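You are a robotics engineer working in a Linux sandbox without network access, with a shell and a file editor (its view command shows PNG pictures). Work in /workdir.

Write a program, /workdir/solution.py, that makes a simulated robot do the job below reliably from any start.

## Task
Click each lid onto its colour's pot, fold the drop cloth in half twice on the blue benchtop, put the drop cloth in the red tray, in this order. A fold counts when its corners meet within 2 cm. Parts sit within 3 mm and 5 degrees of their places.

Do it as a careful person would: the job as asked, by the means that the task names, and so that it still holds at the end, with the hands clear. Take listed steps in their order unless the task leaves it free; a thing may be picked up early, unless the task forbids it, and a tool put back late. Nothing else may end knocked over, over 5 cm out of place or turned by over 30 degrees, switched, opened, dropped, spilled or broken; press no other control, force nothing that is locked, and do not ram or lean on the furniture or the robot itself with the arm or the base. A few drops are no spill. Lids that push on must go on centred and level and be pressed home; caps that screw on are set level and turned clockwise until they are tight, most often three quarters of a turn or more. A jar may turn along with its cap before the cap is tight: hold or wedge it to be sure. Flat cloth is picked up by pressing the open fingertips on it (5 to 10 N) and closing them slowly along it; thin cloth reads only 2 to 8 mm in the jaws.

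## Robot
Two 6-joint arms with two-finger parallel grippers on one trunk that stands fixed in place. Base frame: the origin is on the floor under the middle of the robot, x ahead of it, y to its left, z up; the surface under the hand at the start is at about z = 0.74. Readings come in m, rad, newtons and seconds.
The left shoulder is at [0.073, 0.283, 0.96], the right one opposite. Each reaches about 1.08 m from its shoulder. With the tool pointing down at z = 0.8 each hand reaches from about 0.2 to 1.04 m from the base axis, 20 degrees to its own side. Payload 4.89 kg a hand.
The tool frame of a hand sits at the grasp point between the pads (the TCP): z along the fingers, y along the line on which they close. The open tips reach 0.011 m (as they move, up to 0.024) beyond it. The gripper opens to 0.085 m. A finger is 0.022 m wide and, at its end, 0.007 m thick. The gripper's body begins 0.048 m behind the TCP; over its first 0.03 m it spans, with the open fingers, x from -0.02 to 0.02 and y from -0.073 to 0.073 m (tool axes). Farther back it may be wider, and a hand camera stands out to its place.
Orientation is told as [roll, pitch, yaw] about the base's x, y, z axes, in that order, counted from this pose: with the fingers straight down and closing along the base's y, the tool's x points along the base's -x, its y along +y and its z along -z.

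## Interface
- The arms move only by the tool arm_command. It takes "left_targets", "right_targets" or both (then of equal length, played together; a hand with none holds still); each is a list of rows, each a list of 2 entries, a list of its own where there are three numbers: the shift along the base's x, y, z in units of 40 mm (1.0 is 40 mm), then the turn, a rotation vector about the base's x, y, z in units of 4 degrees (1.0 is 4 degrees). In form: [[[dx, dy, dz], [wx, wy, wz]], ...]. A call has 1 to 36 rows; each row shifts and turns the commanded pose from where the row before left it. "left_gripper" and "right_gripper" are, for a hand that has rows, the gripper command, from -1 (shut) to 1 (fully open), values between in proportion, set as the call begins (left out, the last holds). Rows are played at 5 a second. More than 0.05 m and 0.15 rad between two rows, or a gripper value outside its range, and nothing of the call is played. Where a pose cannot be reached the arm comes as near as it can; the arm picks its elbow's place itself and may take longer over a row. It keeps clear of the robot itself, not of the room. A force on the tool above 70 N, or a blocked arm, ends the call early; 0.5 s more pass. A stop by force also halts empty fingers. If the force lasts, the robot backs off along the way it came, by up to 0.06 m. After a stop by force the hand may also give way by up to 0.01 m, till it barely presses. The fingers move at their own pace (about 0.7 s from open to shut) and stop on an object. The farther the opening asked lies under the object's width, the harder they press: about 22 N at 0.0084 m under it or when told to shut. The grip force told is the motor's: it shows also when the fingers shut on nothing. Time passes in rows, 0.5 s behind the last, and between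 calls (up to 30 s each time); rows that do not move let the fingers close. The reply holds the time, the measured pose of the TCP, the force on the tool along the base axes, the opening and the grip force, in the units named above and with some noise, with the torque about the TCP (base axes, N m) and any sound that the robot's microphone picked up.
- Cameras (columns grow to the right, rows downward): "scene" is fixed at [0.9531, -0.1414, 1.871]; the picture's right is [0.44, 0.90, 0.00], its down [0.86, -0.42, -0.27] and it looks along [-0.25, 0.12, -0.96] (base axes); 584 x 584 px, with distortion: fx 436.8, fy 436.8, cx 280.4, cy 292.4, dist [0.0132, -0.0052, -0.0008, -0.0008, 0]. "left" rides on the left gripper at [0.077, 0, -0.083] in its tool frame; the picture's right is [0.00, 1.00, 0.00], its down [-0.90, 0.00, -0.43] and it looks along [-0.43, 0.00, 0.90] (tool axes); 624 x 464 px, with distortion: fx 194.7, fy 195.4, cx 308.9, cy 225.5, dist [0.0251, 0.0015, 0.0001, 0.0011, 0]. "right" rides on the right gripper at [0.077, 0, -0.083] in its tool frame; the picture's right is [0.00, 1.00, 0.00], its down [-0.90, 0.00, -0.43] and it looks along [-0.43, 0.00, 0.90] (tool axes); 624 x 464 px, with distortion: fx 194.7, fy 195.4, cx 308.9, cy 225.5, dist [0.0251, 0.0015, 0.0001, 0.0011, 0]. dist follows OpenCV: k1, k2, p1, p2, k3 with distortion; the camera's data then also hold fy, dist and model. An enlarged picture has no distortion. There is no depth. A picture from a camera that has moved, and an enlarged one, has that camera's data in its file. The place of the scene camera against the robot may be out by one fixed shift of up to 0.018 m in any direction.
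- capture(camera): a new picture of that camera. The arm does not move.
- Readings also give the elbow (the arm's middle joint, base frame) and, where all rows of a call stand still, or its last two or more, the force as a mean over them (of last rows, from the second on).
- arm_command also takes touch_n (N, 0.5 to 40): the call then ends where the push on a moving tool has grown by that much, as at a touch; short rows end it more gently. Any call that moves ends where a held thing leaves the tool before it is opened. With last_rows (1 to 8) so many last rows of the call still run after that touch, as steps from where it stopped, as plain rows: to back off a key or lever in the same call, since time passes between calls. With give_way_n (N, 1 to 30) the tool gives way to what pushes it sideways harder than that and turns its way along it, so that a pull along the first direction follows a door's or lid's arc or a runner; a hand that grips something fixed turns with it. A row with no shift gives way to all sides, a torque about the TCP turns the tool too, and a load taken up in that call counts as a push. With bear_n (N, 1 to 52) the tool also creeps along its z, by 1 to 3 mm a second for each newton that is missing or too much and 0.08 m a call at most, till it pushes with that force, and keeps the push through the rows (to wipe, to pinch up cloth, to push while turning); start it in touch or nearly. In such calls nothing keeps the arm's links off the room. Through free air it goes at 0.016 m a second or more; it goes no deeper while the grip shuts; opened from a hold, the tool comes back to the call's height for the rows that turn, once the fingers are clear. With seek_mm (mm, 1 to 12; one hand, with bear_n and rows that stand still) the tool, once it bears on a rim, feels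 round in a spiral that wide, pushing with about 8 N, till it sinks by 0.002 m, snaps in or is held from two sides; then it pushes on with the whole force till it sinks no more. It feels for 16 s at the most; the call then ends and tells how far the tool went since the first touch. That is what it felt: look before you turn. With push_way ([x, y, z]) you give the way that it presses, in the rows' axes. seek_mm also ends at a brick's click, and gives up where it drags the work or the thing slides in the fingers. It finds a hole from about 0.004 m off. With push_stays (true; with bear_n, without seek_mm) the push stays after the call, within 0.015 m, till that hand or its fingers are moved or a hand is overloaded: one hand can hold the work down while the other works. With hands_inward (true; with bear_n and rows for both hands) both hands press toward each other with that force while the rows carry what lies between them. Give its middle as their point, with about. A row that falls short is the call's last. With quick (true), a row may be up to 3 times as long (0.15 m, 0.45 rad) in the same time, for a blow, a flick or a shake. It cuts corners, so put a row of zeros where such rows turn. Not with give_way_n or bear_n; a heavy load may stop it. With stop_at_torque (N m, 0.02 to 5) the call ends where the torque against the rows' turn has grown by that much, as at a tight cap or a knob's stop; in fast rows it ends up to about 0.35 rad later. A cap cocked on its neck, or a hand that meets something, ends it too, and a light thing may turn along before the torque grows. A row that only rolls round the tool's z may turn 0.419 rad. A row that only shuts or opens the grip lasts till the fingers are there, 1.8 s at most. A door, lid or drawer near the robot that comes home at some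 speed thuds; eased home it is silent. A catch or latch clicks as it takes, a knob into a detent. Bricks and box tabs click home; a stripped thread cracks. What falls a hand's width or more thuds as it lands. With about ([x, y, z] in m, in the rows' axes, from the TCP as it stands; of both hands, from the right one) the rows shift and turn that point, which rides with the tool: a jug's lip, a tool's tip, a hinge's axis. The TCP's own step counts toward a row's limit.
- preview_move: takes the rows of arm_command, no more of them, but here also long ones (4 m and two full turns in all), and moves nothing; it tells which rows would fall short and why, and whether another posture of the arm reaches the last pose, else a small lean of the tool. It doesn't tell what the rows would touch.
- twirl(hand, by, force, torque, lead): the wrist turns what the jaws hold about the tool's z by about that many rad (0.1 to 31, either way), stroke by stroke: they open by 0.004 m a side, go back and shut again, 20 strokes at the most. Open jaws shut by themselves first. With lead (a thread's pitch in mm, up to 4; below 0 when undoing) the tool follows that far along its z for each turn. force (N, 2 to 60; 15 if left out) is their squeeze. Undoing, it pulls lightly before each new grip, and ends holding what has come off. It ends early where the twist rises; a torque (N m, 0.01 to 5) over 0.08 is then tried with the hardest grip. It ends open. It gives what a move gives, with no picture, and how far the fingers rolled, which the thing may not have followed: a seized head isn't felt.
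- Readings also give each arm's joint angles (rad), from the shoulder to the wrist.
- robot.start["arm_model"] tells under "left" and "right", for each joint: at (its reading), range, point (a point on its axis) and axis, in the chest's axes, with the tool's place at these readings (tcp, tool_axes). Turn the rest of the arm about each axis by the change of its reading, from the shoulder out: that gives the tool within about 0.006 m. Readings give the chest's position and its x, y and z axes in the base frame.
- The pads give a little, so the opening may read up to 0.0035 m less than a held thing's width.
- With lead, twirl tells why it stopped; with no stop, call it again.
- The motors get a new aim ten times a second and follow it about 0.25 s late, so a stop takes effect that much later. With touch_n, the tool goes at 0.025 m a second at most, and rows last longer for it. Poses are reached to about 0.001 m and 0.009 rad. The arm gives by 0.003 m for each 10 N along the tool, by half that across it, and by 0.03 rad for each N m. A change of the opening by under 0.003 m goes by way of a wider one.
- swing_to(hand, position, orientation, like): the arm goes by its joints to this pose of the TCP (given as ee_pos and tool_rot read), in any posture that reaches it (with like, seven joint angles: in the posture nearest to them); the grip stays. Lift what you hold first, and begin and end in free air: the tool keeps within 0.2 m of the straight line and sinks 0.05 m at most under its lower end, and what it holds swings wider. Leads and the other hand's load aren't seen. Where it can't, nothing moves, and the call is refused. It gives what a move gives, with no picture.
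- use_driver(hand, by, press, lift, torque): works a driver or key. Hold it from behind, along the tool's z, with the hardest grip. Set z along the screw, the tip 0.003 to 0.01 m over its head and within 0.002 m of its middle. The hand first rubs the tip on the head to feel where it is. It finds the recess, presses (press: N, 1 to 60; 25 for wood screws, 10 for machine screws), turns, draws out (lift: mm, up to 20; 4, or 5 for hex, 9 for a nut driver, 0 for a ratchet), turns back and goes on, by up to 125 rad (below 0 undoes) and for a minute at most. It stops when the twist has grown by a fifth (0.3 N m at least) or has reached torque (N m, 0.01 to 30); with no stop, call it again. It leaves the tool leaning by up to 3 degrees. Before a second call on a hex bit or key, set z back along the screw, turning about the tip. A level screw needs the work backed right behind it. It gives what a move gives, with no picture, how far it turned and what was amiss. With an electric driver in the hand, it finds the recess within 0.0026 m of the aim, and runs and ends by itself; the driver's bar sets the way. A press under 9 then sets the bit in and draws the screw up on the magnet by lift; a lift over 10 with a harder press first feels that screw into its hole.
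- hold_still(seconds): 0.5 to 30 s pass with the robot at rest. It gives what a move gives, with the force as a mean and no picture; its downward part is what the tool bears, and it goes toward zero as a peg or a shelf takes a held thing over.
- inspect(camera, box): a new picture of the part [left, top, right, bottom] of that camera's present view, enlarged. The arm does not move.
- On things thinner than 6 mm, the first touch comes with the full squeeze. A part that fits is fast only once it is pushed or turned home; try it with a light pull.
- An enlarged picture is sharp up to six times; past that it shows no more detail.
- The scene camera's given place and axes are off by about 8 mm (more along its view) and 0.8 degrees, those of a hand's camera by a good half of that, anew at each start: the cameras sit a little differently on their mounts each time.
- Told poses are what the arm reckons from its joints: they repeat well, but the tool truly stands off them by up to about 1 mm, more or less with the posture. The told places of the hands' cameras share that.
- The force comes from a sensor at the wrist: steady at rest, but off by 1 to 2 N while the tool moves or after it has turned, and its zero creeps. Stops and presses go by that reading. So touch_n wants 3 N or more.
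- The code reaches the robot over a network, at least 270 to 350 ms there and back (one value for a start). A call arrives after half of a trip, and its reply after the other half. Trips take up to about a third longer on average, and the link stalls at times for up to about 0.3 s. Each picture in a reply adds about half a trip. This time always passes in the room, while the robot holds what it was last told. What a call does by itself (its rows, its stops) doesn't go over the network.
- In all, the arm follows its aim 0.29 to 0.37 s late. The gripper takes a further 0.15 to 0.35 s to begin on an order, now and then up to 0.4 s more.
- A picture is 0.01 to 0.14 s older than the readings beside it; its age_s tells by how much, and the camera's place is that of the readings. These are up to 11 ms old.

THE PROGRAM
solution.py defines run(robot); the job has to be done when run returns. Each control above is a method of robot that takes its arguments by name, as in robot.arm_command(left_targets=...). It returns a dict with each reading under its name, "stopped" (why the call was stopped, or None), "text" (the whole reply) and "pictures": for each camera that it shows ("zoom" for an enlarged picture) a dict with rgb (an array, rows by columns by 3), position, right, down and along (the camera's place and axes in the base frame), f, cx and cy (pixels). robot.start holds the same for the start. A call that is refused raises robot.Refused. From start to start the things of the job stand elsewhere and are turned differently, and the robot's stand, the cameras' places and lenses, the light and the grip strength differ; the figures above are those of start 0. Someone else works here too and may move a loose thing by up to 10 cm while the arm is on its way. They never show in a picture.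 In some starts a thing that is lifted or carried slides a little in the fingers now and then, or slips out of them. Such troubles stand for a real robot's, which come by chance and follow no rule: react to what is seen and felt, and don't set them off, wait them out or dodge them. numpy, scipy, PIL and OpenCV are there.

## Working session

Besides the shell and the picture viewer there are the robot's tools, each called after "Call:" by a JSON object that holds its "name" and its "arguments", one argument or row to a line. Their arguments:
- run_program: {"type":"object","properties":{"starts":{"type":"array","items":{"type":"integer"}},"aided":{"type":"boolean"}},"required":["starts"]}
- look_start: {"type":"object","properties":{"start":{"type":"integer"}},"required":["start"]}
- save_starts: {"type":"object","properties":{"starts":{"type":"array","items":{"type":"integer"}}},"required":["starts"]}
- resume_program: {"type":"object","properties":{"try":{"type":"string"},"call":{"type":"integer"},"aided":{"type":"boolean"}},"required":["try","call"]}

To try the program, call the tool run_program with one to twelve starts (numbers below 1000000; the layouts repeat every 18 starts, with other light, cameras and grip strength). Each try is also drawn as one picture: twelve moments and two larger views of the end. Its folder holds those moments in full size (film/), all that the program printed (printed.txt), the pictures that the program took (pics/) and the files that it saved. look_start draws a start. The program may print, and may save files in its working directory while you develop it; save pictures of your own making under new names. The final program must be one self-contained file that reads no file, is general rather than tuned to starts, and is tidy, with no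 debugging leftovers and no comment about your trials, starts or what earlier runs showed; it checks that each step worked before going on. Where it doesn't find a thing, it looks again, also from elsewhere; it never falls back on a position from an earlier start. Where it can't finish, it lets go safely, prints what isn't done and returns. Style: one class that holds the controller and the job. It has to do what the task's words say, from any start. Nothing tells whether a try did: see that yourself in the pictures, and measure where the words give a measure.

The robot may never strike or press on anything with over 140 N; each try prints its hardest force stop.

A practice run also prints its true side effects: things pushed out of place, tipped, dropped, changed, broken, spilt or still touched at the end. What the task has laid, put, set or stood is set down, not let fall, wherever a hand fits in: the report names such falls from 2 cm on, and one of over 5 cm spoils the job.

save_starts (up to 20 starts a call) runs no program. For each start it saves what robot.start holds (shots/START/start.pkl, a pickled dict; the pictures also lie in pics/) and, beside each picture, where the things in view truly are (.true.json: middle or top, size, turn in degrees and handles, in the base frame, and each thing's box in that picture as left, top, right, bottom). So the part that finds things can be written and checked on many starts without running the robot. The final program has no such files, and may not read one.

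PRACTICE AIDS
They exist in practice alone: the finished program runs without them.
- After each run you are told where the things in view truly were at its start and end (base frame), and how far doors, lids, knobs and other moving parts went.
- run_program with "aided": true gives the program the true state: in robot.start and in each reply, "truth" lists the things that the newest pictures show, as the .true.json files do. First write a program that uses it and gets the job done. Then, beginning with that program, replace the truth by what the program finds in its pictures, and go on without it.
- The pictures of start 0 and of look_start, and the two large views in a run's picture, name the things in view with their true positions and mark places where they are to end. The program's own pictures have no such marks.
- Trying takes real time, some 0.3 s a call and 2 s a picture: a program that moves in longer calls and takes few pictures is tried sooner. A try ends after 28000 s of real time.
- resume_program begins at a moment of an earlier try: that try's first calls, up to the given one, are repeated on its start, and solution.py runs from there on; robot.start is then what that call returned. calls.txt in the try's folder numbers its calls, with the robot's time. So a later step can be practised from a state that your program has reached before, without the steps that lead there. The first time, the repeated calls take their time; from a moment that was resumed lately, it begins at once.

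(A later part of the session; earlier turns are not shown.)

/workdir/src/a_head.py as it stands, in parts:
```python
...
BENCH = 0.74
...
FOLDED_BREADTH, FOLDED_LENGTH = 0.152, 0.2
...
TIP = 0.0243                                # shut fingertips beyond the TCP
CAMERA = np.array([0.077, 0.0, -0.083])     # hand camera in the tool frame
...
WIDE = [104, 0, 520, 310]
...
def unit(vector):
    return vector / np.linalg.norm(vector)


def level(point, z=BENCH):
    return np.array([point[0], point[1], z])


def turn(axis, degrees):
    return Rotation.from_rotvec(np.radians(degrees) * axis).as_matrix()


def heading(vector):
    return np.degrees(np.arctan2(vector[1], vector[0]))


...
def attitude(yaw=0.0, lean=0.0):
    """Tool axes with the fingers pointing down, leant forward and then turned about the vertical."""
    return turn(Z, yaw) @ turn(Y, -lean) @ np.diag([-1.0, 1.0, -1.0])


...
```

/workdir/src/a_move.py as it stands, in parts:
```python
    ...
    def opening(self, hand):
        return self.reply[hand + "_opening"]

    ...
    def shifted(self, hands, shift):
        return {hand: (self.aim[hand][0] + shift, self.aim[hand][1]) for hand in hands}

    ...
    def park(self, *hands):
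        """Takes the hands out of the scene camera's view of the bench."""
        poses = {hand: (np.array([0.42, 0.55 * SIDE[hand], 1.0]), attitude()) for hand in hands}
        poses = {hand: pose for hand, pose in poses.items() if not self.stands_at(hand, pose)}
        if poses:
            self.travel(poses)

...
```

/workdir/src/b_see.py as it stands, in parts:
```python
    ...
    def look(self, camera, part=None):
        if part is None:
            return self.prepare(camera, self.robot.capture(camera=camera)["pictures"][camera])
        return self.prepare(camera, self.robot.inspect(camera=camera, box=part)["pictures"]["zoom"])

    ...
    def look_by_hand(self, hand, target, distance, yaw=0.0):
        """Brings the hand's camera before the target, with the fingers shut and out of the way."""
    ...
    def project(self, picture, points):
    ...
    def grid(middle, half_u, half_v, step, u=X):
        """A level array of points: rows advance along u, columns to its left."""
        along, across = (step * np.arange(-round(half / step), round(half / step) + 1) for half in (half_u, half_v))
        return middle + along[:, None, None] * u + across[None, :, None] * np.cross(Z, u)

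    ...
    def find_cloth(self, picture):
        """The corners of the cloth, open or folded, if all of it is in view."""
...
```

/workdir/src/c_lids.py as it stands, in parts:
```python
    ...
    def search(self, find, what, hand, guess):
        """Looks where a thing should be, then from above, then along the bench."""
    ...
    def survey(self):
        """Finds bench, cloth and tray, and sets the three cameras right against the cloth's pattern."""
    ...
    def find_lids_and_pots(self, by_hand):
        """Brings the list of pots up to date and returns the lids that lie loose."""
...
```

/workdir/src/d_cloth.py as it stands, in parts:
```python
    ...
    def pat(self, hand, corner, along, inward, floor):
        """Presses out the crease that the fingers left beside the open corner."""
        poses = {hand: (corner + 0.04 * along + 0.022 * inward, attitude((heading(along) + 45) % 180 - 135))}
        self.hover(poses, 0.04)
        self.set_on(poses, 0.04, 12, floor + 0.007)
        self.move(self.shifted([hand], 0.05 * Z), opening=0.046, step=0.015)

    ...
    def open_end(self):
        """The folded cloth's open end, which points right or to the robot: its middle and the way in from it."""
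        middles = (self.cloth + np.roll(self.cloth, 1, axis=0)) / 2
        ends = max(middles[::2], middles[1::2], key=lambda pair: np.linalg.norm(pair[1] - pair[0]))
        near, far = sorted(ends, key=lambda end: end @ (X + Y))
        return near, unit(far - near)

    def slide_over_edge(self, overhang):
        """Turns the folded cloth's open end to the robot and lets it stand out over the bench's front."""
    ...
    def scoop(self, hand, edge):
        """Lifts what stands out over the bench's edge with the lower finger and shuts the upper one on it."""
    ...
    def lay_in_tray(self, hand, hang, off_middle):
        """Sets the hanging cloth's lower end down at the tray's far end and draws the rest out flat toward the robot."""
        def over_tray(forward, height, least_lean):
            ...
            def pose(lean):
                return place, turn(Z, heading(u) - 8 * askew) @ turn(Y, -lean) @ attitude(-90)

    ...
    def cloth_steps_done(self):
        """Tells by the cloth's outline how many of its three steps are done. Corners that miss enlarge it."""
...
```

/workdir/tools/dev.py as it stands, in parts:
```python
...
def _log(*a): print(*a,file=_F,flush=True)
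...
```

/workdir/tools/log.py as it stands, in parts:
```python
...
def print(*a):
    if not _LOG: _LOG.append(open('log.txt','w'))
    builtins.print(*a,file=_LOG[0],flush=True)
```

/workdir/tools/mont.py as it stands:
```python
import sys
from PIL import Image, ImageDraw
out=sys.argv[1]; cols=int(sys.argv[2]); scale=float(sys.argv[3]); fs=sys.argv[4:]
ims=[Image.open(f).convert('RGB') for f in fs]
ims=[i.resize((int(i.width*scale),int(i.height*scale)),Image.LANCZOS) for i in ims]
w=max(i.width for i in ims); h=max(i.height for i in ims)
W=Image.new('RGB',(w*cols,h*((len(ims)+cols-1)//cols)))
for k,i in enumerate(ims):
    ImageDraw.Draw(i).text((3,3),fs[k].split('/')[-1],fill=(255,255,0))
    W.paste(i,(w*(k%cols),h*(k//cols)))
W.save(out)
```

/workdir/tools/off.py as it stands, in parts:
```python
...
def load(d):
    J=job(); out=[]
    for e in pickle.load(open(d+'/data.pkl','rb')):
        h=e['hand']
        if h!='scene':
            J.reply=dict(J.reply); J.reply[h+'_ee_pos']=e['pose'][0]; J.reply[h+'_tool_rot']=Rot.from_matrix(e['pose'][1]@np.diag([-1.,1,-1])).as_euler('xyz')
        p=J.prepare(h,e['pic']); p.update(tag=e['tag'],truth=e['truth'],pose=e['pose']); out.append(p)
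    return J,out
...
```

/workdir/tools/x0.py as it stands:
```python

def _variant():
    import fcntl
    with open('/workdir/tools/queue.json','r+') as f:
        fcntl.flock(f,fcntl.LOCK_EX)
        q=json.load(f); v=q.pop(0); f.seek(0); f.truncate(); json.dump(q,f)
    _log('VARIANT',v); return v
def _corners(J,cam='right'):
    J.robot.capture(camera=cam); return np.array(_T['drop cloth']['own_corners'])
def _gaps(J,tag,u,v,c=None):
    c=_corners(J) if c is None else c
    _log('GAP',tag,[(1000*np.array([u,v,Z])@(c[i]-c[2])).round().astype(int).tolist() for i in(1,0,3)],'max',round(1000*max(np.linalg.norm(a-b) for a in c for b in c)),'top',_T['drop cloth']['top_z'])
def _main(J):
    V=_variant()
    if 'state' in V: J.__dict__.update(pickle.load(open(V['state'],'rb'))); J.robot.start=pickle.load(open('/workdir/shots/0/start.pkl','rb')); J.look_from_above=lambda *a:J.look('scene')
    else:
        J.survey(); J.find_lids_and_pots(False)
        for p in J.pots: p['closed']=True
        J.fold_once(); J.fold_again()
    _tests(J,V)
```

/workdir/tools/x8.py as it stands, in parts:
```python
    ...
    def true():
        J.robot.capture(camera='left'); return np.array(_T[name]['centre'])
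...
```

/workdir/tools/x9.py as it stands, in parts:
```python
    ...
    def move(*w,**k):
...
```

View /tmp/m.png

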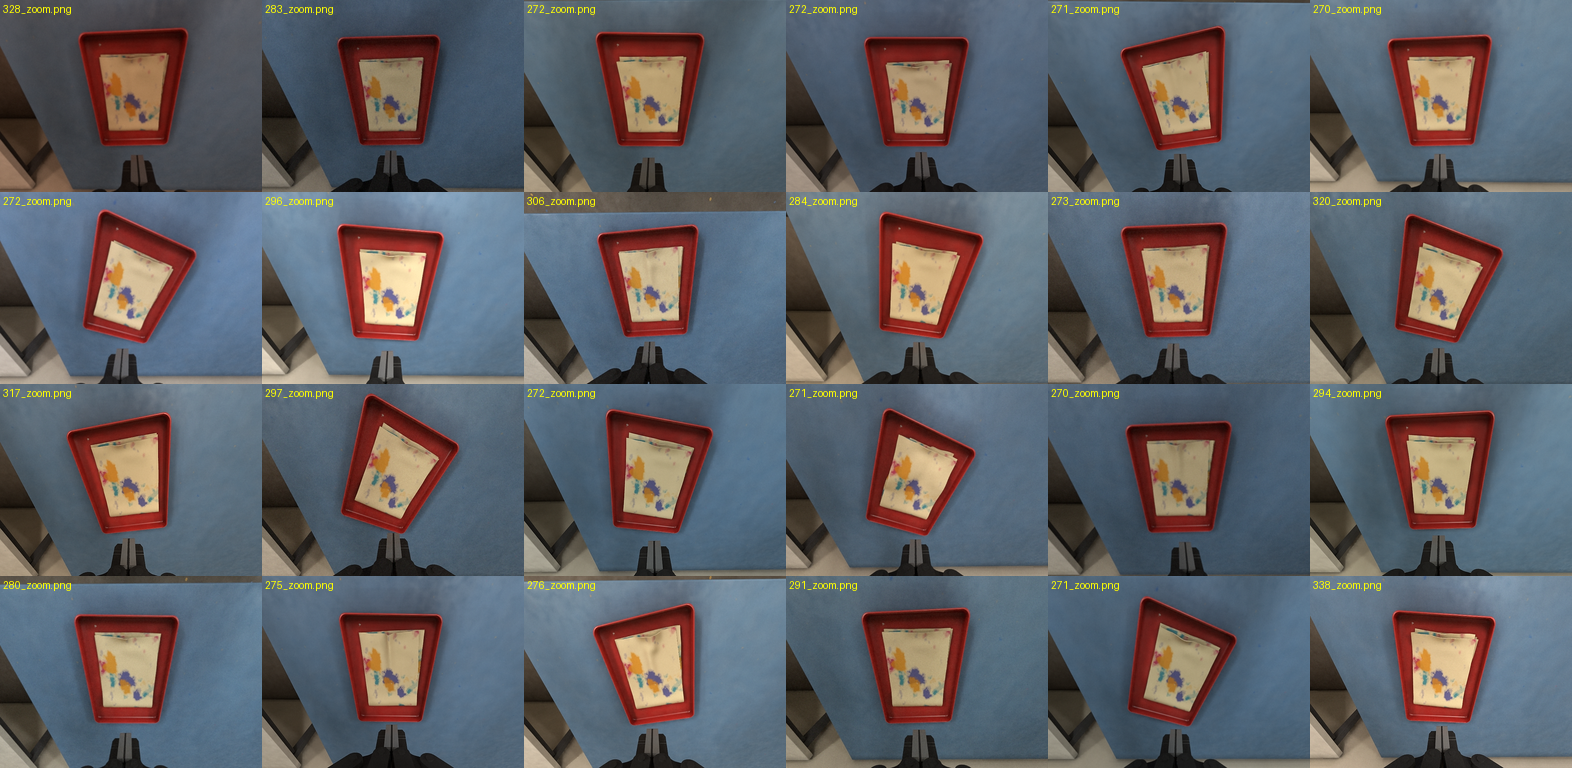

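```bash
cd /workdir && cat tools/e14.py; echo ------; cat tools/e13.py | head -50; tail -38 runs/073_start3000/calls.txt | head -8; ls runs/073_start2025/pics | tail -40 | tr '\n' ' '
```

```text
CAM=np.array([0.077,0,-0.083])
def run(robot):
    b=C(robot); data=[]
    T={t['name']:t for t in b.truth}
    def shot(tag,h,box=None):
        r=b.robot.capture(camera=h) if box is None else b.robot.inspect(camera=h,box=box)
        p=r['pictures'][h if box is None else 'zoom']
        T.update({t['name']:t for t in r['truth']})
        data.append(dict(tag=tag,hand=h,pic=p,pose=b.pose(h) if h!='scene' else None,truth=dict(T),opening=b.r.get(h+'_opening'),keys=list(r)))
    def view(P,dist,yaw,lean,low=8):
        R=att(yaw,lean); return (np.array(P)-dist*att(yaw,lean+low)[:,2]-R@CAM,R)
    def box(c,hx,hy):
        p=robot.start['pictures']['scene']; d=np.array([[c[0]+a*hx,c[1]+e*hy,0.75] for a in(-1,1) for e in(-1,1)])-p['position']; z=d@p['along']
        u=p['cx']+p['f']*(d@p['right'])/z; v=p['cy']+p['f']*(d@p['down'])/z
        return [int(np.clip(x,0,584)) for x in (u.min(),v.min(),u.max(),v.max())]
    park={'left':(np.array([0.42,0.55,1.0]),att()),'right':(np.array([0.42,-0.55,1.0]),att())}
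    b.multi(park,g=0,log='park')
    shot('scene','scene'); bx,by,_=T['blue benchtop']['top']
    for dy in(-0.42,0,0.42): shot('tile','scene',box([bx-0.12,by+dy],0.25,0.26))
    K=np.array(T['drop cloth']['centre'])
    for h,s in(('right',-1),('left',1)):
        for dist,yaw,lean in [(0.27,50,15),(0.17,-10,15),(0.27,-70,15)]:
            b.multi({h:view(K+[-0.02,s*0.07,0],dist,s*yaw,lean)},rest=1,log='cal'); shot('cal',h,[104,0,520,310])
        if h=='right':
            b.multi({h:view(K,0.36,0,10)},rest=1,log='cloth'); shot('cloth',h,[104,0,520,310])
            b.multi({h:view(T['cloth tray']['top'],0.36,0,10)},rest=1,log='tray'); shot('tray',h,[104,0,520,310])
            b.multi({h:park[h]})
    for n,yaw in (('blue',0),('red',-60),('black',60)):
        l=np.array(T[n+' pot lid']['centre']); R=att(yaw,15)
        b.go(h,np.array([l[0],l[1],0.8])-0.0227*R[:,2],R,g=0.055,rest=1)
        shot('lid '+n,h,[182,90,442,284])
    P=np.array([bx-0.07,by+0.335,0.776])
    b.go(h,b.cmd[h][0]+[0,0,0.05])
    b.multi({h:view(P,0.22,0,15)},g=0,rest=1); shot('pots',h,[132,0,492,268])
    for dx,dy in((-0.03,-0.09),(0.03,0.03)):
        R=att(0,20); b.go(h,P+[dx+0.03,dy,0.017]-0.0227*R[:,2],R,g=0.04,rest=1,log='over'); shot('pot',h,[132,70,492,338])
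    pickle.dump(data,open('data.pkl','wb'))
------
CAM=np.array([0.077,0,-0.083])
def run(robot):
    b=C(robot); data=[]
    T={t['name']:t for t in b.truth}
    def shot(tag,h,box=None):
        r=b.robot.capture(camera=h) if box is None else b.robot.inspect(camera=h,box=box)
        p=r['pictures'][h if box is None else 'zoom']
        T.update({t['name']:t for t in r['truth']})
        data.append(dict(tag=tag,hand=h,pic=p,pose=b.pose(h) if h!='scene' else None,truth=dict(T),opening=b.r.get(h+'_opening'),keys=list(r)))
    def view(P,dist,yaw,lean):
        R=att(yaw,lean); return (np.array(P)-dist*R[:,2]-R@CAM,R)
    b.multi({'left':view([0.75,0.3,0.74],0.4,0,10),'right':view([0.8,-0.4,0.74],0.42,0,15)},g=0,rest=2,log='over')
    shot('overview','left',[104,0,520,310]); shot('overview','right')
    P=np.array(T['paint pot set']['centre']); P[2]=0.776; K=np.array(T['drop cloth']['centre'])
    for k,(dist,yaw,lean) in enumerate([(0.2,55,25),(0.14,0,25),(0.2,-55,25)]):
        b.multi({'left':view(P,dist,yaw,lean)},rest=2,log='cal'); shot('cal','left',[132,0,492,268])
    h='left'
    for n,lean in (('blue',20),('black',20),('yellow',10)):
        l=np.array(T[n+' pot lid']['centre']); R=att(0,lean); a=np.radians(lean)
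        pots={n:P[:2]+[dx,dy] for dx,row in((-0.03,['green','yellow','orange','red']),(0.03,['black','pink','purple','blue'])) for dy,n in zip((-0.09,-0.03,0.03,0.09),row)}
        tipz=0.74+0.0015+0.011*np.sin(a); d=-0.0227*R[:,2]
        b.go(h,np.array([l[0],l[1],tipz+0.055])+d,R,g=0.06,rest=2)
        shot('lid '+n,h,[182,90,442,284]); l=np.array(T[n+' pot lid']['centre'])
        b.go(h,np.array([l[0],l[1],tipz+0.04])+d,R,step=0.015)
        b.go(h,np.array([l[0],l[1],tipz])+d,R,step=0.015,rest=1)
        b.stay(h,1,g=0.025,log='grip '+n)
        b.go(h,np.array([l[0],l[1],tipz+0.048])+d,step=0.02)
        p=pots[n]
        b.go(h,np.array([p[0],p[1],tipz+0.048])+d,rest=2,log='over')
        shot('pot '+n,h,[132,70,492,338])
        b.go(h,np.array([p[0],p[1],tipz+0.020])+d,step=0.002,touch_n=4,log='touch'); print('  rise',b.pose(h)[0][2]-d[2]-tipz)
        b.go(h,np.array([p[0],p[1],tipz+0.020])+d,step=0.001,touch_n=15,log='press'); print('  rise',b.pose(h)[0][2]-d[2]-tipz)
        b.stay(h,1,g=0.048,log='open')
        b.go(h,np.array([p[0],p[1],tipz+0.06])+d,step=0.02,log='up',rest=1); b.cmd[h]=b.pose(h)
    b.multi({'left':view(P,0.25,0,20)},g=0,rest=2); shot('after','left',[132,0,492,268])
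    b.multi({'left':view([0.65,0.55,0.74],0.4,0,10)})
    for k,(dist,yaw,lean) in enumerate([(0.36,-60,15),(0.36,40,15),(0.24,0,20)]):
        b.multi({'right':view(K,dist,yaw,lean)},rest=2,log='cal'); shot('cloth','right')
    pickle.dump(data,open('data.pkl','wb'))
209 401.1 s arm_command
210 401.6 s inspect
211 402.3 s preview_move
212 406.6 s arm_command
213 409.0 s arm_command
214 410.9 s arm_command
215 414.1 s arm_command
216 419.1 s arm_command
174_zoom.json 174_zoom.png 180_zoom.json 180_zoom.png 181_zoom.json 181_zoom.png 184_zoom.json 184_zoom.png 190_zoom.json 190_zoom.png 198_zoom.json 198_zoom.png 199_zoom.json 199_zoom.png 202_zoom.json 202_zoom.png 206_zoom.json 206_zoom.png 209_left.json 209_left.png 221_zoom.json 221_zoom.png 222_zoom.json 222_zoom.png 232_zoom.json 232_zoom.png 237_right.json 237_right.png 244_right.json 244_right.png 260_zoom.json 260_zoom.png 270_zoom.json 270_zoom.png 282_right.json 282_right.png 295_zoom.json 295_zoom.png 306_zoom.json 306_zoom.png 
```

```bash
cd /workdir && cat > tools/y1.py <<'E'

def _rect(c,yaw,du,dv):
    u=turn(Z,yaw)@X; v=np.cross(Z,u); c=level(c)
    return np.array([c-du/2*u-dv/2*v,c-du/2*u+dv/2*v,c+du/2*u+dv/2*v,c+du/2*u-dv/2*v])
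def _state(J):
    J.robot.capture(camera='scene'); p=J.look('right',WIDE)
    J.bench=_rect(_T['blue benchtop']['top'],0,0.7,1.4)
    J.tray=_rect(_T['cloth tray']['top'],_T['cloth tray']['yaw']+90,.28,.21)
    J.pots=[dict(place=np.array([0.9,0.5,0.77]),closed=True)]
    J.cloth=J.find_cloth(p)
    c=np.array(_T['drop cloth']['own_corners']); J.cloth=J.cloth+level([0,c[:,1].max()-J.cloth[1,1]],0)
    J.follow_tray=lambda picture: True
def _watch(J,tag):
    t=J.aim['right'][0]+[0.02,-0.03,-0.05]; t[2]=max(t[2],0.77)
    eye=np.array([0.50,J.aim['right'][0][1]+0.33,0.86])
    if tag=='go': eye=np.array([0.5,0.3,0.88])
    d=unit(t-eye); lean=np.degrees(np.arccos(-d[2]))-20
    axes=attitude(heading(d),lean)
    J.move({'left':(eye+axes@(TIP*Z-CAMERA),axes)},opening=0.0)
    if tag!='go': J.look('left',[222,125,402,260])
def _main(J):
    _state(J)
    hand, overhang, from_corner = "right", 0.02, 0.05
    J.scoop(hand, level([J.bench[0, 0], J.cloth[1, 1] - from_corner]))
    _watch(J,'go'); _watch(J,'')
    old=J.carry
    def carry(*w,**k):
        for p in w: old(p,**k); _watch(J,'')
    J.carry=carry
    (start, axes), hang = J.aim[hand], FOLDED_LENGTH - overhang - 0.005
    J.carry({hand: (start + 0.02 * X + 0.045 * Z, turn(Y, 14) @ axes)},
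               {hand: (start + 0.08 * X + (hang + 0.05) * Z, turn(Y, -30) @ attitude(-90))})
    J.lay_in_tray(hand, hang, FOLDED_BREADTH / 2 - from_corner)
    J.move(J.shifted(['left'],0.15*Y+0.1*Z))
    J.look_by_hand(hand,J.tray.mean(axis=0),0.3)
E
./mk tools/dev.py tools/y1.py
```

```text
1161 solution.py
```

Call:
{"name": "resume_program", "arguments": {
  "try": "073_start2025",
  "call": 230,
  "aided": true
}}

```text
start 2025: the program ran to its end; ended at 523 s after 53 calls; force stops 0; side effects: none; picture: runs/074_start2025/film.png
truly, at the start (base frame, m): red pot lid middle [0.739, 0.282, 0.746], turned 44.0 degrees; orange pot lid middle [0.662, 0.086, 0.746], turned -109.0 degrees; yellow pot lid middle [0.607, 0.192, 0.746], turned 15.0 degrees; green pot lid middle [0.834, 0.391, 0.746], turned 146.0 degrees; blue pot lid middle [0.638, 0.279, 0.746], turned -44.0 degrees; purple pot lid middle [0.764, 0.169, 0.746], turned 1.0 degrees; pink pot lid middle [0.751, 0.443, 0.746], turned 40.0 degrees; black pot lid middle [0.751, 0.08, 0.746], turned -91.0 degrees; drop cloth middle [0.82, -0.191, 0.741], its own corners [[0.651, -0.009, 0.741], [0.692, -0.404, 0.741], [0.987, -0.37, 0.741], [0.947, 0.016, 0.741]], 100% lying open; blue benchtop top [0.935, -0.15, 0.74], turned 0.0 degrees; cloth tray top [0.876, -0.541, 0.744], turned -86.0 degrees; paint pot set middle [0.865, 0.185, 0.758], turned -90.0 degrees
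truly, at the end (base frame, m): red pot lid middle [0.837, 0.278, 0.774], turned 44.0 degrees; orange pot lid middle [0.837, 0.218, 0.774], turned -108.0 degrees; yellow pot lid middle [0.838, 0.158, 0.774], turned 16.0 degrees; green pot lid middle [0.838, 0.098, 0.774], turned 153.0 degrees; blue pot lid middle [0.897, 0.278, 0.774], turned -43.0 degrees; purple pot lid middle [0.897, 0.218, 0.774], turned 1.0 degrees; pink pot lid middle [0.898, 0.158, 0.774], turned 41.0 degrees; black pot lid middle [0.898, 0.098, 0.774], turned -90.0 degrees; drop cloth middle [0.874, -0.536, 0.748], its own corners [[0.776, -0.471, 0.748], [0.769, -0.473, 0.747], [0.77, -0.475, 0.745], [0.781, -0.471, 0.75]], 26% lying open; blue benchtop top [0.935, -0.15, 0.74], turned 0.0 degrees; cloth tray top [0.876, -0.541, 0.744], turned -86.0 degrees; red tray middle [0.876, -0.541, 0.755], turned -86.0 degrees
```

Call:
{"name": "resume_program", "arguments": {
  "try": "073_start3000",
  "call": 210,
  "aided": true
}}

```text
start 3000: the program ran to its end; ended at 428 s after 11 calls; force stops 0; side effects: none; picture: runs/075_start3000/film.png
truly, at the start (base frame, m): red pot lid middle [0.695, 0.322, 0.746], turned -108.0 degrees; orange pot lid middle [0.636, 0.142, 0.746], turned -159.0 degrees; yellow pot lid middle [0.665, 0.409, 0.746], turned -71.0 degrees; green pot lid middle [0.711, 0.251, 0.746], turned -22.0 degrees; blue pot lid middle [0.634, 0.214, 0.746], turned 66.0 degrees; purple pot lid middle [0.71, 0.105, 0.746], turned -48.0 degrees; pink pot lid middle [0.93, 0.445, 0.746], turned 13.0 degrees; black pot lid middle [0.63, 0.28, 0.746], turned -4.0 degrees; drop cloth middle [0.764, -0.133, 0.741], its own corners [[0.592,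 0.047, 0.741], [0.639, -0.348, 0.741], [0.934, -0.309, 0.741], [0.887, 0.076, 0.741]], 100% lying open; blue benchtop top [0.935, -0.1, 0.74], turned 0.0 degrees; cloth tray top [0.875, -0.538, 0.744], turned -99.0 degrees; paint pot set middle [0.865, 0.235, 0.758], turned -90.0 degrees
truly, at the end (base frame, m): red pot lid middle [0.837, 0.326, 0.774], turned -107.0 degrees; orange pot lid middle [0.837, 0.266, 0.774], turned -158.0 degrees; yellow pot lid middle [0.837, 0.206, 0.774], turned -71.0 degrees; green pot lid middle [0.837, 0.146, 0.774], turned -22.0 degrees; blue pot lid middle [0.897, 0.326, 0.774], turned 106.0 degrees; purple pot lid middle [0.897, 0.266, 0.774], turned -18.0 degrees; pink pot lid middle [0.897, 0.206, 0.774], turned 13.0 degrees; black pot lid middle [0.897, 0.146, 0.774], turned -5.0 degrees; drop cloth middle [0.656, -0.152, 0.744], its own corners [[0.556, -0.085, 0.745], [0.57, -0.073, 0.741], [0.559, -0.079, 0.738], [0.647, -0.125, 0.745]], 27% lying open; blue benchtop top [0.935, -0.1, 0.74], turned 0.0 degrees; cloth tray top [0.875, -0.538, 0.744], turned -99.0 degrees; paint pot set middle [0.867, 0.236, 0.758], turned -90.0 degrees
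crashed
```

```bash
cd /workdir && cut -c1-220 runs/075_start3000/log.txt | tail -28; ./py tools/mont.py /tmp/m.png 4 0.6 $(ls runs/074_start2025/pics/*zoom.png | tail -12)
```

```text
=> find_cloth [[0.5583, -0.2405], [0.5509, -0.0827], [0.7529, -0.0827], [0.7572, -0.2366]] 
3 preview every row is in reach
4 407.6  r n13 [0.525, -0.1263, 0.7528] F[-0.2, -3.7, -1.1] g0 op 0.0605 
5 410.0  r n7 [0.5731, -0.1262, 0.7536] F[-10.2, -5.6, -2.0] g4 op 0.0619 
6 412.4  r n4 [0.5747, -0.1263, 0.7668] F[-15.1, -3.2, -13.1] g10 op 0.0649 
7 419.4  r n6 [0.568, -0.1259, 0.7603] F[-34.6, -3.6, -29.1] g23 op 0.0445 
=> scoop None 
8 423.2  l n13 [0.5251, 0.1911, 0.898] F[-2.2, 1.0, -0.1] g19 op 0.0000 
9 424.8  l n3 [0.5316, 0.0969, 0.8787] F[-2.7, 1.6, -0.5] g18 op 0.0000 
10 inspect left CLOTH [[553, -89, 6], [569, -76, 1], [556, -84, 0], [561, -89, 11]] top 0.764
11 427.9  r n5 [0.6026, -0.1256, 0.8215] F[-2.3, -3.0, -1.4] g19 op 0.0000 
Traceback (most recent call last):
  File "solution.py", line 1123, in run
    try: _main(J)
         ~~~~~^^^
  File "solution.py", line 1157, in _main
    J.carry({hand: (start + 0.02 * X + 0.045 * Z, turn(Y, 14) @ axes)},
    ~~~~~~~^^^^^^^^^^^^^^^^^^^^^^^^^^^^^^^^^^^^^^^^^^^^^^^^^^^^^^^^^^^^
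  File "solution.py", line 1154, in carry
    for p in w: old(p,**k); _watch(J,'')
                ~~~^^^^^^^
  File "solution.py", line 790, in carry
    raise RuntimeError("the cloth slipped out of the fingers")
RuntimeError: the cloth slipped out of the fingers

END 09:31:04
```

View /tmp/m.png

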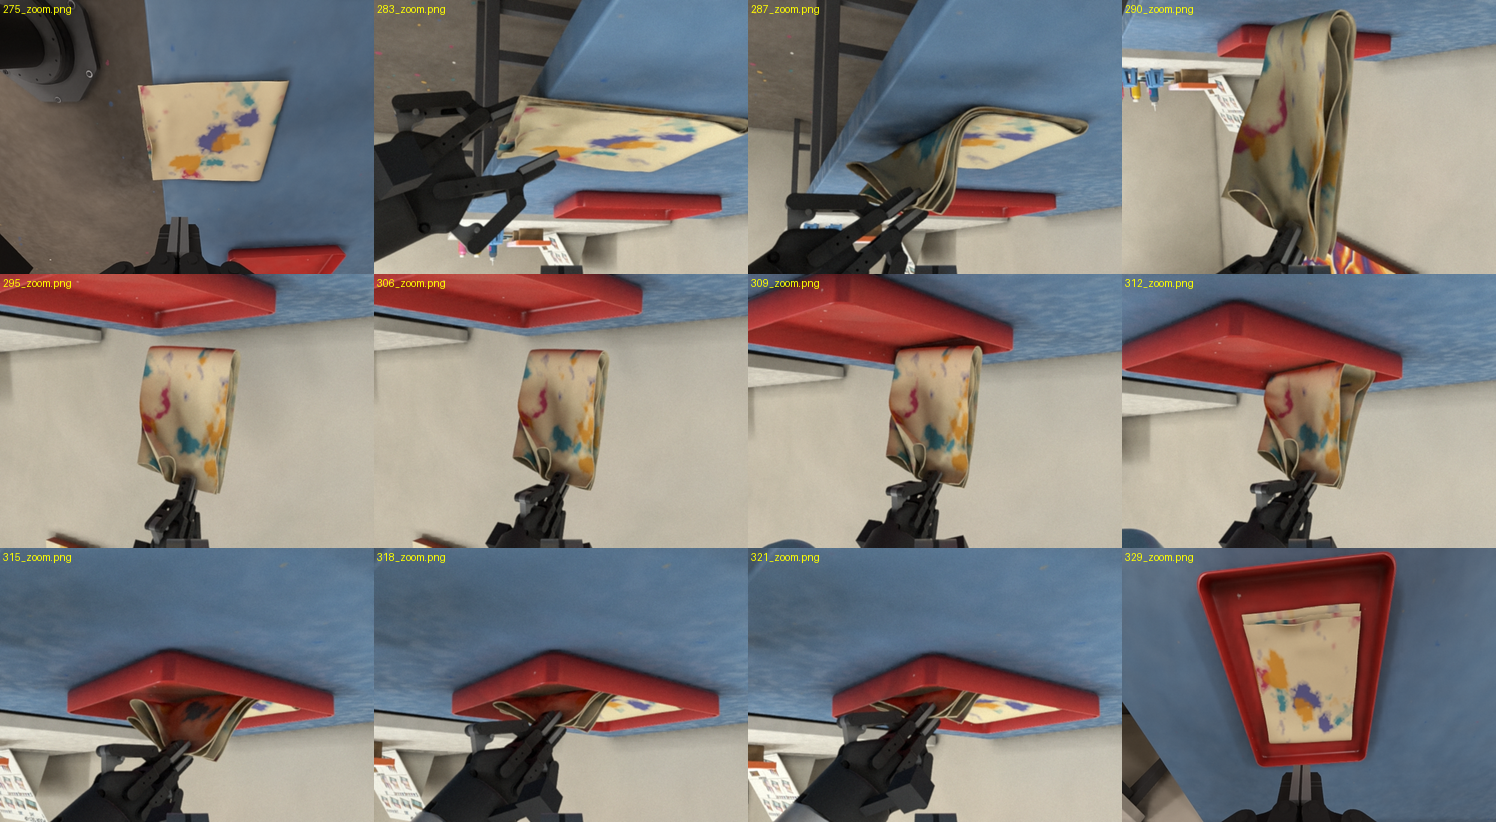

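```bash
cd /workdir && grep -h "find_front" runs/06[0-9]_*/log.txt runs/070_*/log.txt runs/04[0-9]_*/log.txt runs/03[5-9]_*/log.txt 2>/dev/null | awk '{print $NF}' | tr '\n' ' '; echo; for d in runs/069_* runs/070_*; do echo $d; grep -B4 "=> scoop" $d/log.txt | cut -c1-120 | head -4; done 2>/dev/null | head -50; python3 - <<'E'
import json,glob
f=sorted(glob.glob('shots/0/pics/*scene*.true.json')+glob.glob('shots/0/*scene*.true.json'))[0]
for t in json.load(open(f)) if isinstance(json.load(open(f)),list) else json.load(open(f))['things']:
    if 'bench' in t['name']: print(t)
E
```

```text
-9.0 -9.0 -8.0 -12.0 -10.0 -10.0 -9.0 -9.0 -10.0 -11.0 -8.0 -8.0 -8.0 -8.0 -9.0 -9.0 -11.0 -10.0 -10.0 -14.0 -10.0 -10.0 -12.0 -12.0 -13.0 -8.0 -10.0 -12.0 -7.0 -7.0 
runs/069_start255
runs/069_start258
runs/069_start260
301 625.4  r n13 [0.5164, -0.002, 0.7534] F[-2.3, -2.8, -0.4] g0 op 0.0602 
302 627.8  r n7 [0.5667, -0.0019, 0.7538] F[-2.8, -2.8, -0.4] g0 op 0.0602 
303 629.7  r n4 [0.5672, -0.002, 0.772] F[-1.8, -2.6, -0.5] g0 op 0.0602 
304 633.0  r n6 [0.5673, -0.0022, 0.7721] F[-2.6, -3.0, -1.0] g24 op 0.0038 
runs/069_start263
260 501.4  r n13 [0.5664, 0.028, 0.7527] F[-1.2, 0.3, -2.1] g0 op 0.0595 
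261 503.8  r n7 [0.6178, 0.0275, 0.7532] F[-2.3, 0.0, -2.4] g0 op 0.0595 
262 505.6  r n4 [0.6173, 0.0274, 0.7718] F[-1.2, 0.2, -2.8] g0 op 0.0595 
263 508.8  r n6 [0.6179, 0.0282, 0.7718] F[-1.7, 0.0, -2.5] g36 op 0.0040 
runs/069_start268
266 486.1  r n13 [0.5175, -0.1291, 0.7534] F[-3.1, -1.8, 2.5] g0 op 0.0596 
267 488.4  r n7 [0.5682, -0.1291, 0.7537] F[-3.2, -1.3, 1.9] g0 op 0.0596 
268 490.2  r n4 [0.5685, -0.1289, 0.7725] F[-2.6, -1.5, 1.8] g0 op 0.0596 
269 493.7  r n6 [0.5687, -0.1293, 0.7722] F[-3.1, -1.4, 2.2] g30 op 0.0040 
runs/069_start273
runs/070_start255
233 467.8  r n13 [0.5633, 0.0273, 0.7531] F[2.5, 0.2, -0.5] g0 op 0.0605 
234 470.2  r n7 [0.6147, 0.0267, 0.7531] F[2.9, 0.4, -0.4] g0 op 0.0605 
235 472.1  r n4 [0.6145, 0.0267, 0.7721] F[2.5, 0.3, -1.4] g0 op 0.0605 
236 475.4  r n6 [0.6145, 0.0267, 0.7722] F[3.1, 0.3, -1.1] g37 op 0.0040 
runs/070_start258
267 487.0  r n13 [0.5651, -0.1306, 0.753] F[-2.3, 0.4, 0.7] g0 op 0.0596 
268 489.4  r n7 [0.6163, -0.1303, 0.7529] F[-2.4, -0.2, 1.1] g0 op 0.0596 
269 491.1  r n4 [0.6159, -0.1303, 0.7719] F[-2.5, 0.4, 0.5] g0 op 0.0600 
270 494.0  r n6 [0.6164, -0.1298, 0.7722] F[-2.8, 0.1, 1.3] g31 op 0.0040 
runs/070_start271
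267 485.9  r n13 [0.5153, -0.1099, 0.7541] F[2.8, 5.4, 1.5] g0 op 0.0605 
268 488.3  r n7 [0.5662, -0.1097, 0.7537] F[2.1, 5.6, 1.7] g0 op 0.0605 
269 490.1  r n4 [0.566, -0.1099, 0.7731] F[2.9, 5.1, 0.5] g0 op 0.0605 
270 493.0  r n6 [0.5659, -0.1099, 0.7731] F[2.8, 5.4, 0.7] g31 op 0.0040 
runs/070_start274
365 713.6  r n13 [0.5665, -0.1317, 0.7531] F[0.1, -1.8, 0.1] g0 op 0.0600 
366 715.9  r n7 [0.6174, -0.1317, 0.7534] F[-0.9, -1.5, -0.4] g0 op 0.0600 
367 717.7  r n4 [0.6172, -0.132, 0.7722] F[-0.8, -1.6, -0.6] g0 op 0.0600 
368 720.7  r n6 [0.6175, -0.1324, 0.7725] F[-0.3, -1.0, -0.1] g42 op 0.0040 
runs/070_start277
runs/070_start283
{'name': 'blue benchtop', 'top': [0.935, -0.05, 0.74], 'size': [0.7, 1.38], 'yaw': 0.0}
```

```bash
cd /workdir && cut -c1-170 runs/074_start2025/log.txt | grep -v " l n" | head -60
```

```text
START 09:17:07
1 capture scene 
2 inspect right 
=> find_cloth [[0.553, -0.23], [0.551, -0.08], [0.751, -0.077], [0.752, -0.232]] 
3 preview every row is in reach
4 442.6  r n13 [0.5251, -0.1365, 0.7532] F[4.7, -2.0, 0.7] g0 op 0.0604 
5 444.9  r n7 [0.5725, -0.1366, 0.7533] F[-9.0, -2.0, 2.7] g5 op 0.0620 
6 447.3  r n4 [0.5742, -0.1371, 0.7663] F[-13.6, -2.2, -13.4] g13 op 0.0653 
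7 454.3  r n6 [0.5657, -0.1368, 0.7583] F[-35.3, -1.5, -33.5] g26 op 0.0413 
=> scoop None 
10 inspect left CLOTH [[556, -87, 4], [557, -88, 2], [556, -90, 0], [560, -88, 8]] top 0.758
11 462.7  r n5 [0.6032, -0.1371, 0.8215] F[4.2, -2.1, 0.5] g27 op 0.0040 
13 inspect left CLOTH [[613, -91, 82], [608, -92, 80], [603, -94, 75], [622, -94, 85]] top 0.825
14 468.2  r n14 [0.6551, -0.1369, 0.9934] F[4.4, -1.7, 1.3] g27 op 0.0040 
16 inspect left CLOTH [[666, -91, 250], [658, -92, 249], [654, -94, 247], [674, -93, 248]] top 0.99
18 479.0  r n36 [0.9647, -0.5332, 1.0066] F[4.5, -1.3, 1.9] g27 op 0.0040 
19 480.2  r n1 [0.9647, -0.5329, 1.0074] F[4.7, -1.4, 1.8] g27 op 0.0040 
21 inspect left CLOTH [[979, -489, 264], [971, -489, 263], [966, -491, 261], [986, -491, 262]] top 1.004
22 capture right CLOTH [[979, -488, 264], [971, -489, 264], [966, -490, 261], [986, -491, 262]] top 1.004
29 488.5  r n4 [0.9732, -0.5332, 1.0017] F[4.7, -2.1, 1.3] g28 op 0.0040 
31 inspect left CLOTH [[988, -489, 262], [984, -489, 261], [978, -491, 256], [997, -493, 263]] top 1.003
32 492.2  r n5 [0.971, -0.5346, 0.9498] F[4.9, -1.7, 1.3] g27 op 0.0040 
34 inspect left CLOTH [[986, -490, 211], [981, -490, 209], [975, -492, 204], [995, -494, 212]] top 0.952
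35 496.1  r n6 [0.9258, -0.5309, 0.9097] F[4.7, -2.3, 1.2] g27 op 0.0040 
37 inspect left CLOTH [[938, -485, 170], [935, -486, 169], [930, -488, 165], [949, -490, 172]] top 0.912
38 501.4  r n12 [0.81, -0.5229, 0.8296] F[4.7, -1.9, 1.0] g27 op 0.0040 
40 inspect left CLOTH [[821, -477, 91], [812, -478, 85], [807, -481, 80], [830, -480, 94]] top 0.834
41 505.1  r n4 [0.7923, -0.5221, 0.7992] F[4.6, -1.6, 1.4] g26 op 0.0040 
43 inspect left CLOTH [[801, -476, 59], [792, -478, 53], [789, -479, 50], [810, -480, 63]] top 0.803
44 508.4  r n3 [0.7834, -0.5209, 0.7887] F[4.8, -2.2, 1.5] g26 op 0.0040 
46 inspect left CLOTH [[789, -474, 47], [782, -477, 42], [780, -478, 39], [800, -479, 52]] top 0.792
47 512.1  r n1 [0.7835, -0.5209, 0.7888] F[4.6, -2.0, 1.5] g0 op 0.0158 
48 513.7  r n3 [0.7628, -0.5234, 0.7965] F[4.0, -2.0, 1.4] g0 op 0.0360 
49 515.5  r n4 [0.7628, -0.5234, 0.8567] F[4.8, -1.7, 1.5] g0 op 0.0360 
52 522.7  r n16 [0.8661, -0.5406, 0.9566] F[0.4, -1.2, -0.2] g21 op 0.0000 
53 inspect right CLOTH [[776, -471, 8], [769, -473, 7], [770, -475, 5], [781, -471, 10]] top 0.761
END 09:20:29
```

```bash
cd /workdir && ./py - <<'E'
import cv2, glob, numpy as np
ims=[]
for d in sorted(glob.glob('runs/07[23]_*')):
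    f=sorted(glob.glob(d+'/pics/*right.png'))[-1]
    im=cv2.imread(f)[170:400,210:410]
    im=cv2.resize(im,None,fx=1.25,fy=1.25)
    cv2.putText(im,d[-4:],(3,15),0,0.5,(0,255,255),1)
    ims.append(im)
cv2.imwrite('/tmp/m2.png',np.vstack([np.hstack(ims[i:i+6]) for i in range(0,24,6)]))
E
```

```text
(no output)
```

View /tmp/m2.png

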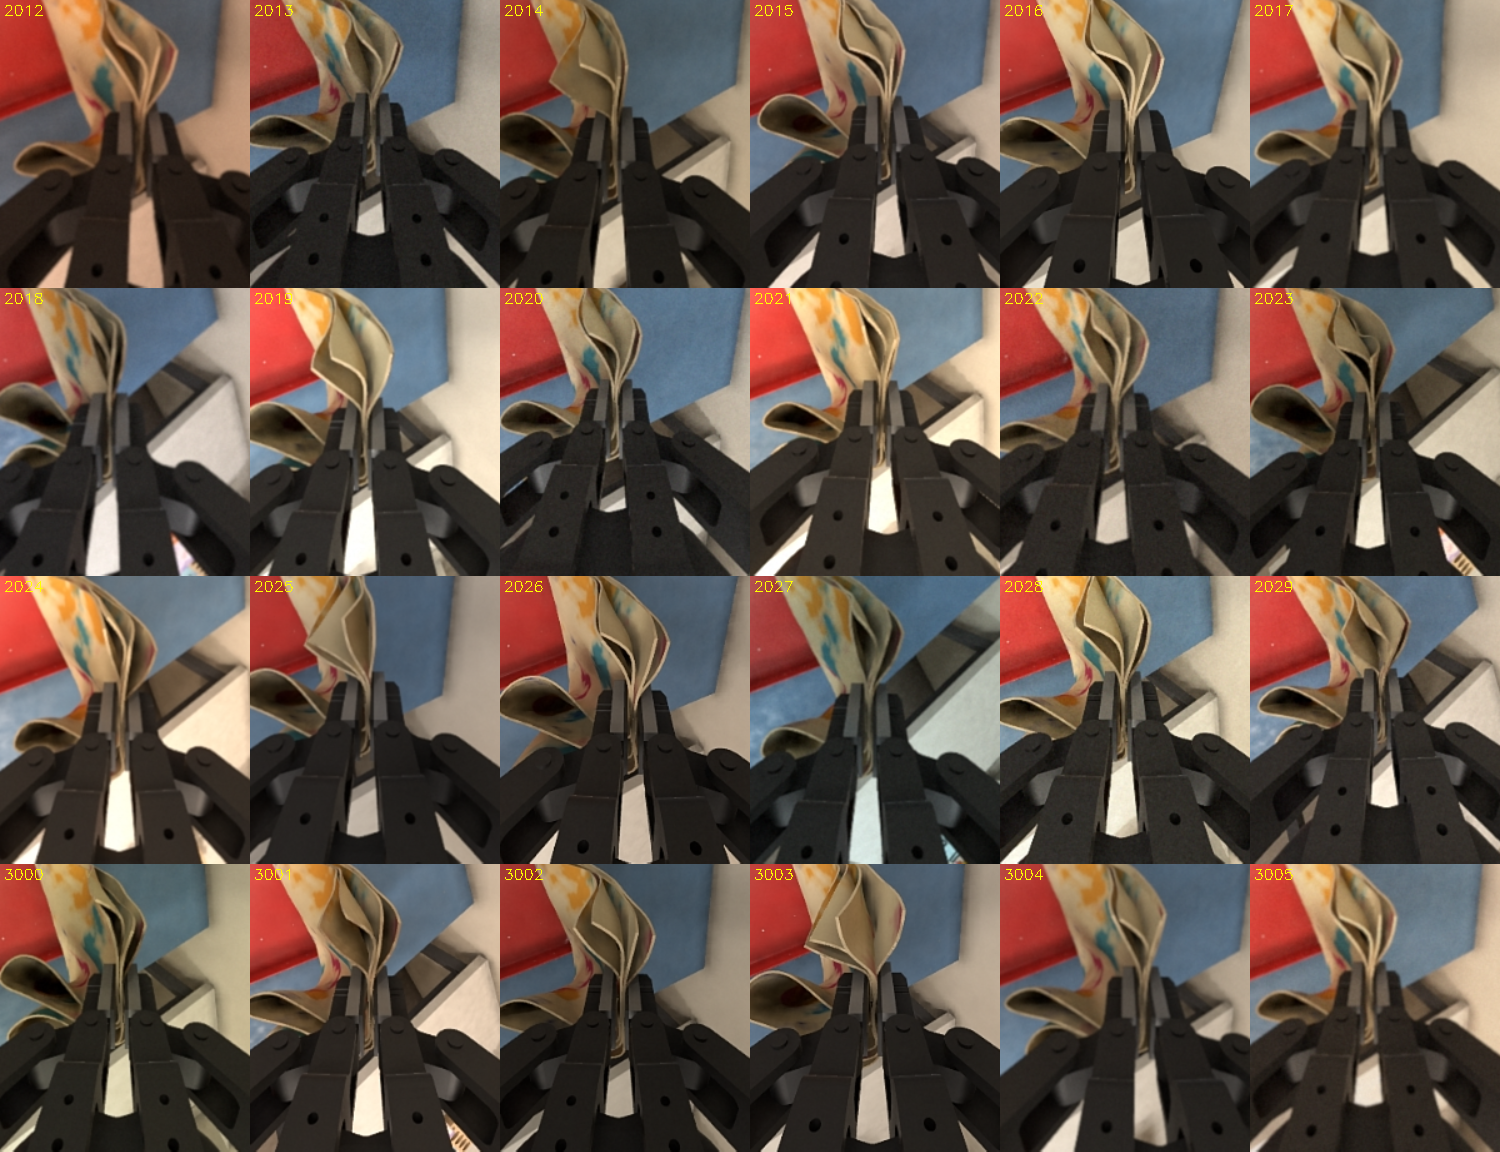

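```bash
cd /workdir && cat tools/cl.py | head -30; echo -----; cat tools/x0.py | head -30; echo ----; grep -l "from_corner" tools/*.py; nproc
```

```text
import json,os
Z=np.array([0,0,1.]); TIP=0.0243
def variant():
    import fcntl
    with open('/workdir/tools/queue.json','r+') as f:
        q=json.load(f); v=q.pop(0); f.seek(0); f.truncate(); json.dump(q,f)
    print('VARIANT',v,time.strftime('%H:%M:%S')); return v
def unit(v): v=np.array(v,float); return v/np.linalg.norm(v)
def rot(axis,deg): return Rot.from_rotvec(unit(axis)*np.radians(deg)).as_matrix()
def tcp(tip,R): return (np.array(tip)-TIP*R[:,2],R)
def flat(p,z=0.74): return np.array([p[0],p[1],z])
class C(B):
    def corners(s): return np.array(s.T('drop cloth')['own_corners'])
    def scene(s,tag):
        p=s.robot.start['pictures']['scene']; d=s.mid-p['position']; z=d@p['along']
        u=p['cx']+p['f']*(d@p['right'])/z; v=p['cy']+p['f']*(d@p['down'])/z; w=p['f']*0.27/z
        r=s.robot.inspect(camera='scene',box=[int(np.clip(x,0,584)) for x in (u-w,v-w,u+w,v+w)]); s.truth=r['truth']
        t=s.T('drop cloth')
        if t is None: s.cap('left'); t=s.T('drop cloth')
        print(tag,t and (t['own_corners'],t['top_z'],t['lies_open']))
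    def multi(s,poses,step=0.04,g=None,rest=0,**kw):
        n=max(len(s.line(s.cmd[h],poses[h],step)) for h in poses)
        return s.play({h:s.line(s.cmd[h],poses[h],n=n)+[poses[h]]*rest for h in poses},{} if g is None else {h:g for h in poses},**kw)
    def pinch(s,h,P,R,op,f=7):
        s.multi({h:tcp(P-0.005*Z,R)},step=0.002,touch_n=4,log='touch')
        s.stay(h,3,bear_n=f,push_way=[0,0,-1])
        for g in np.arange(op-0.01,0.005,-0.01): s.stay(h,2,g=g,bear_n=f,push_way=[0,0,-1])
        s.stay(h,2,g=0.0005,bear_n=f,push_way=[0,0,-1],log='close')
        s.cmd[h]=s.pose(h)
-----

def _variant():
    import fcntl
    with open('/workdir/tools/queue.json','r+') as f:
        q=json.load(f); v=q.pop(0); f.seek(0); f.truncate(); json.dump(q,f)
    _log('VARIANT',v); return v
def _corners(J,cam='right'):
    J.robot.capture(camera=cam); return np.array(_T['drop cloth']['own_corners'])
def _gaps(J,tag,u,v,c=None):
    c=_corners(J) if c is None else c
    _log('GAP',tag,[(1000*np.array([u,v,Z])@(c[i]-c[2])).round().astype(int).tolist() for i in(1,0,3)],'max',round(1000*max(np.linalg.norm(a-b) for a in c for b in c)),'top',_T['drop cloth']['top_z'])
def _main(J):
    V=_variant()
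    if 'state' in V: J.__dict__.update(pickle.load(open(V['state'],'rb'))); J.robot.start=pickle.load(open('/workdir/shots/0/start.pkl','rb')); J.look_from_above=lambda *a:J.look('scene')
    else:
        J.survey(); J.find_lids_and_pots(False)
        for p in J.pots: p['closed']=True
        J.fold_once(); J.fold_again()
    _tests(J,V)
----
tools/y1.py
2
```

```bash
cd /workdir && sed -i 's/heading(u) - 8 \* askew/heading(u) - 300 * off_middle * askew/' src/d_cloth.py && cat > tools/y2.py <<'E'

def _main(J):
    V=_variant()
    J.survey(); J.find_lids_and_pots(False)
    for p in J.pots: p['closed']=True
    for n in range(8):
        done=J.cloth_steps_done()
        if done==2: break
        (J.fold_once,J.fold_again)[done](0)
    real=J.tray.copy()
    J.follow_tray=lambda picture: K.update(hang=picture) or True
    _gaps(J,'fold',X,Y)
    for n,v in enumerate(V):
        hand, overhang, from_corner = "right", 0.02, v
        J.slide_over_edge(overhang); J.park('left')
        _gaps(J,'edge',X,Y,np.array(_T['drop cloth']['own_corners']))
        y=J.cloth[:,1].mean()
        J.scoop(hand, level([J.bench[0, 0], J.cloth[1, 1] - from_corner]))
        _log('GAP opening',J.opening(hand))
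        (start, axes), hang = J.aim[hand], FOLDED_LENGTH - overhang - 0.005
        J.carry({hand: (start + 0.02 * X + 0.045 * Z, turn(Y, 14) @ axes)},
                {hand: (start + 0.08 * X + (hang + 0.05) * Z, turn(Y, -30) @ attitude(-90))})
        J.carry(J.shifted([hand],-0.3*Y+0.02*Z))
        J.tray=np.array([[J.bench[0,0]+0.16+a*.14,y+b*.105,BENCH-0.004] for a,b in((-1,-1),(-1,1),(1,1),(1,-1))])
        J.lay_in_tray(hand, hang, FOLDED_BREADTH / 2 - from_corner)
        J.cloth = J.search(J.find_cloth, "the cloth", hand, J.tray)
        end, inward = J.open_end()
        J.pat(hand, end + FOLDED_BREADTH / 2 * np.cross(Z, inward), np.cross(inward, Z), inward, 0)
        p=J.look_by_hand(hand,J.cloth.mean(axis=0)-0.03*X,0.25); J.cloth=J.find_cloth(p)
        _gaps(J,'laid %.3f'%v,X,Y,np.array(_T['drop cloth']['own_corners']))
        cv2.imwrite('hang%d_%d.png'%(n,1000*v),K['hang']['rgb'][170:400,200:400,::-1])
        c,r=J.project(p,J.grid(level(J.cloth.mean(axis=0)-0.06*X,BENCH+0.005),0.065,0.1,0.001)[::-1,::-1])
        cv2.imwrite('laid%d_%d.png'%(n,1000*v),cv2.remap(np.asarray(p['rgb'])[...,::-1].copy(),c.astype(np.float32),r.astype(np.float32),cv2.INTER_LINEAR))
E
python3 - <<'E'
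import json,itertools
P=list(itertools.permutations((0.05,0.06,0.07)))
json.dump([list(p)*2 for p in P+P],open('/workdir/tools/queue.json','w'))
E
./mk tools/dev.py tools/x0.py tools/y2.py
```

```text
1179 solution.py
```

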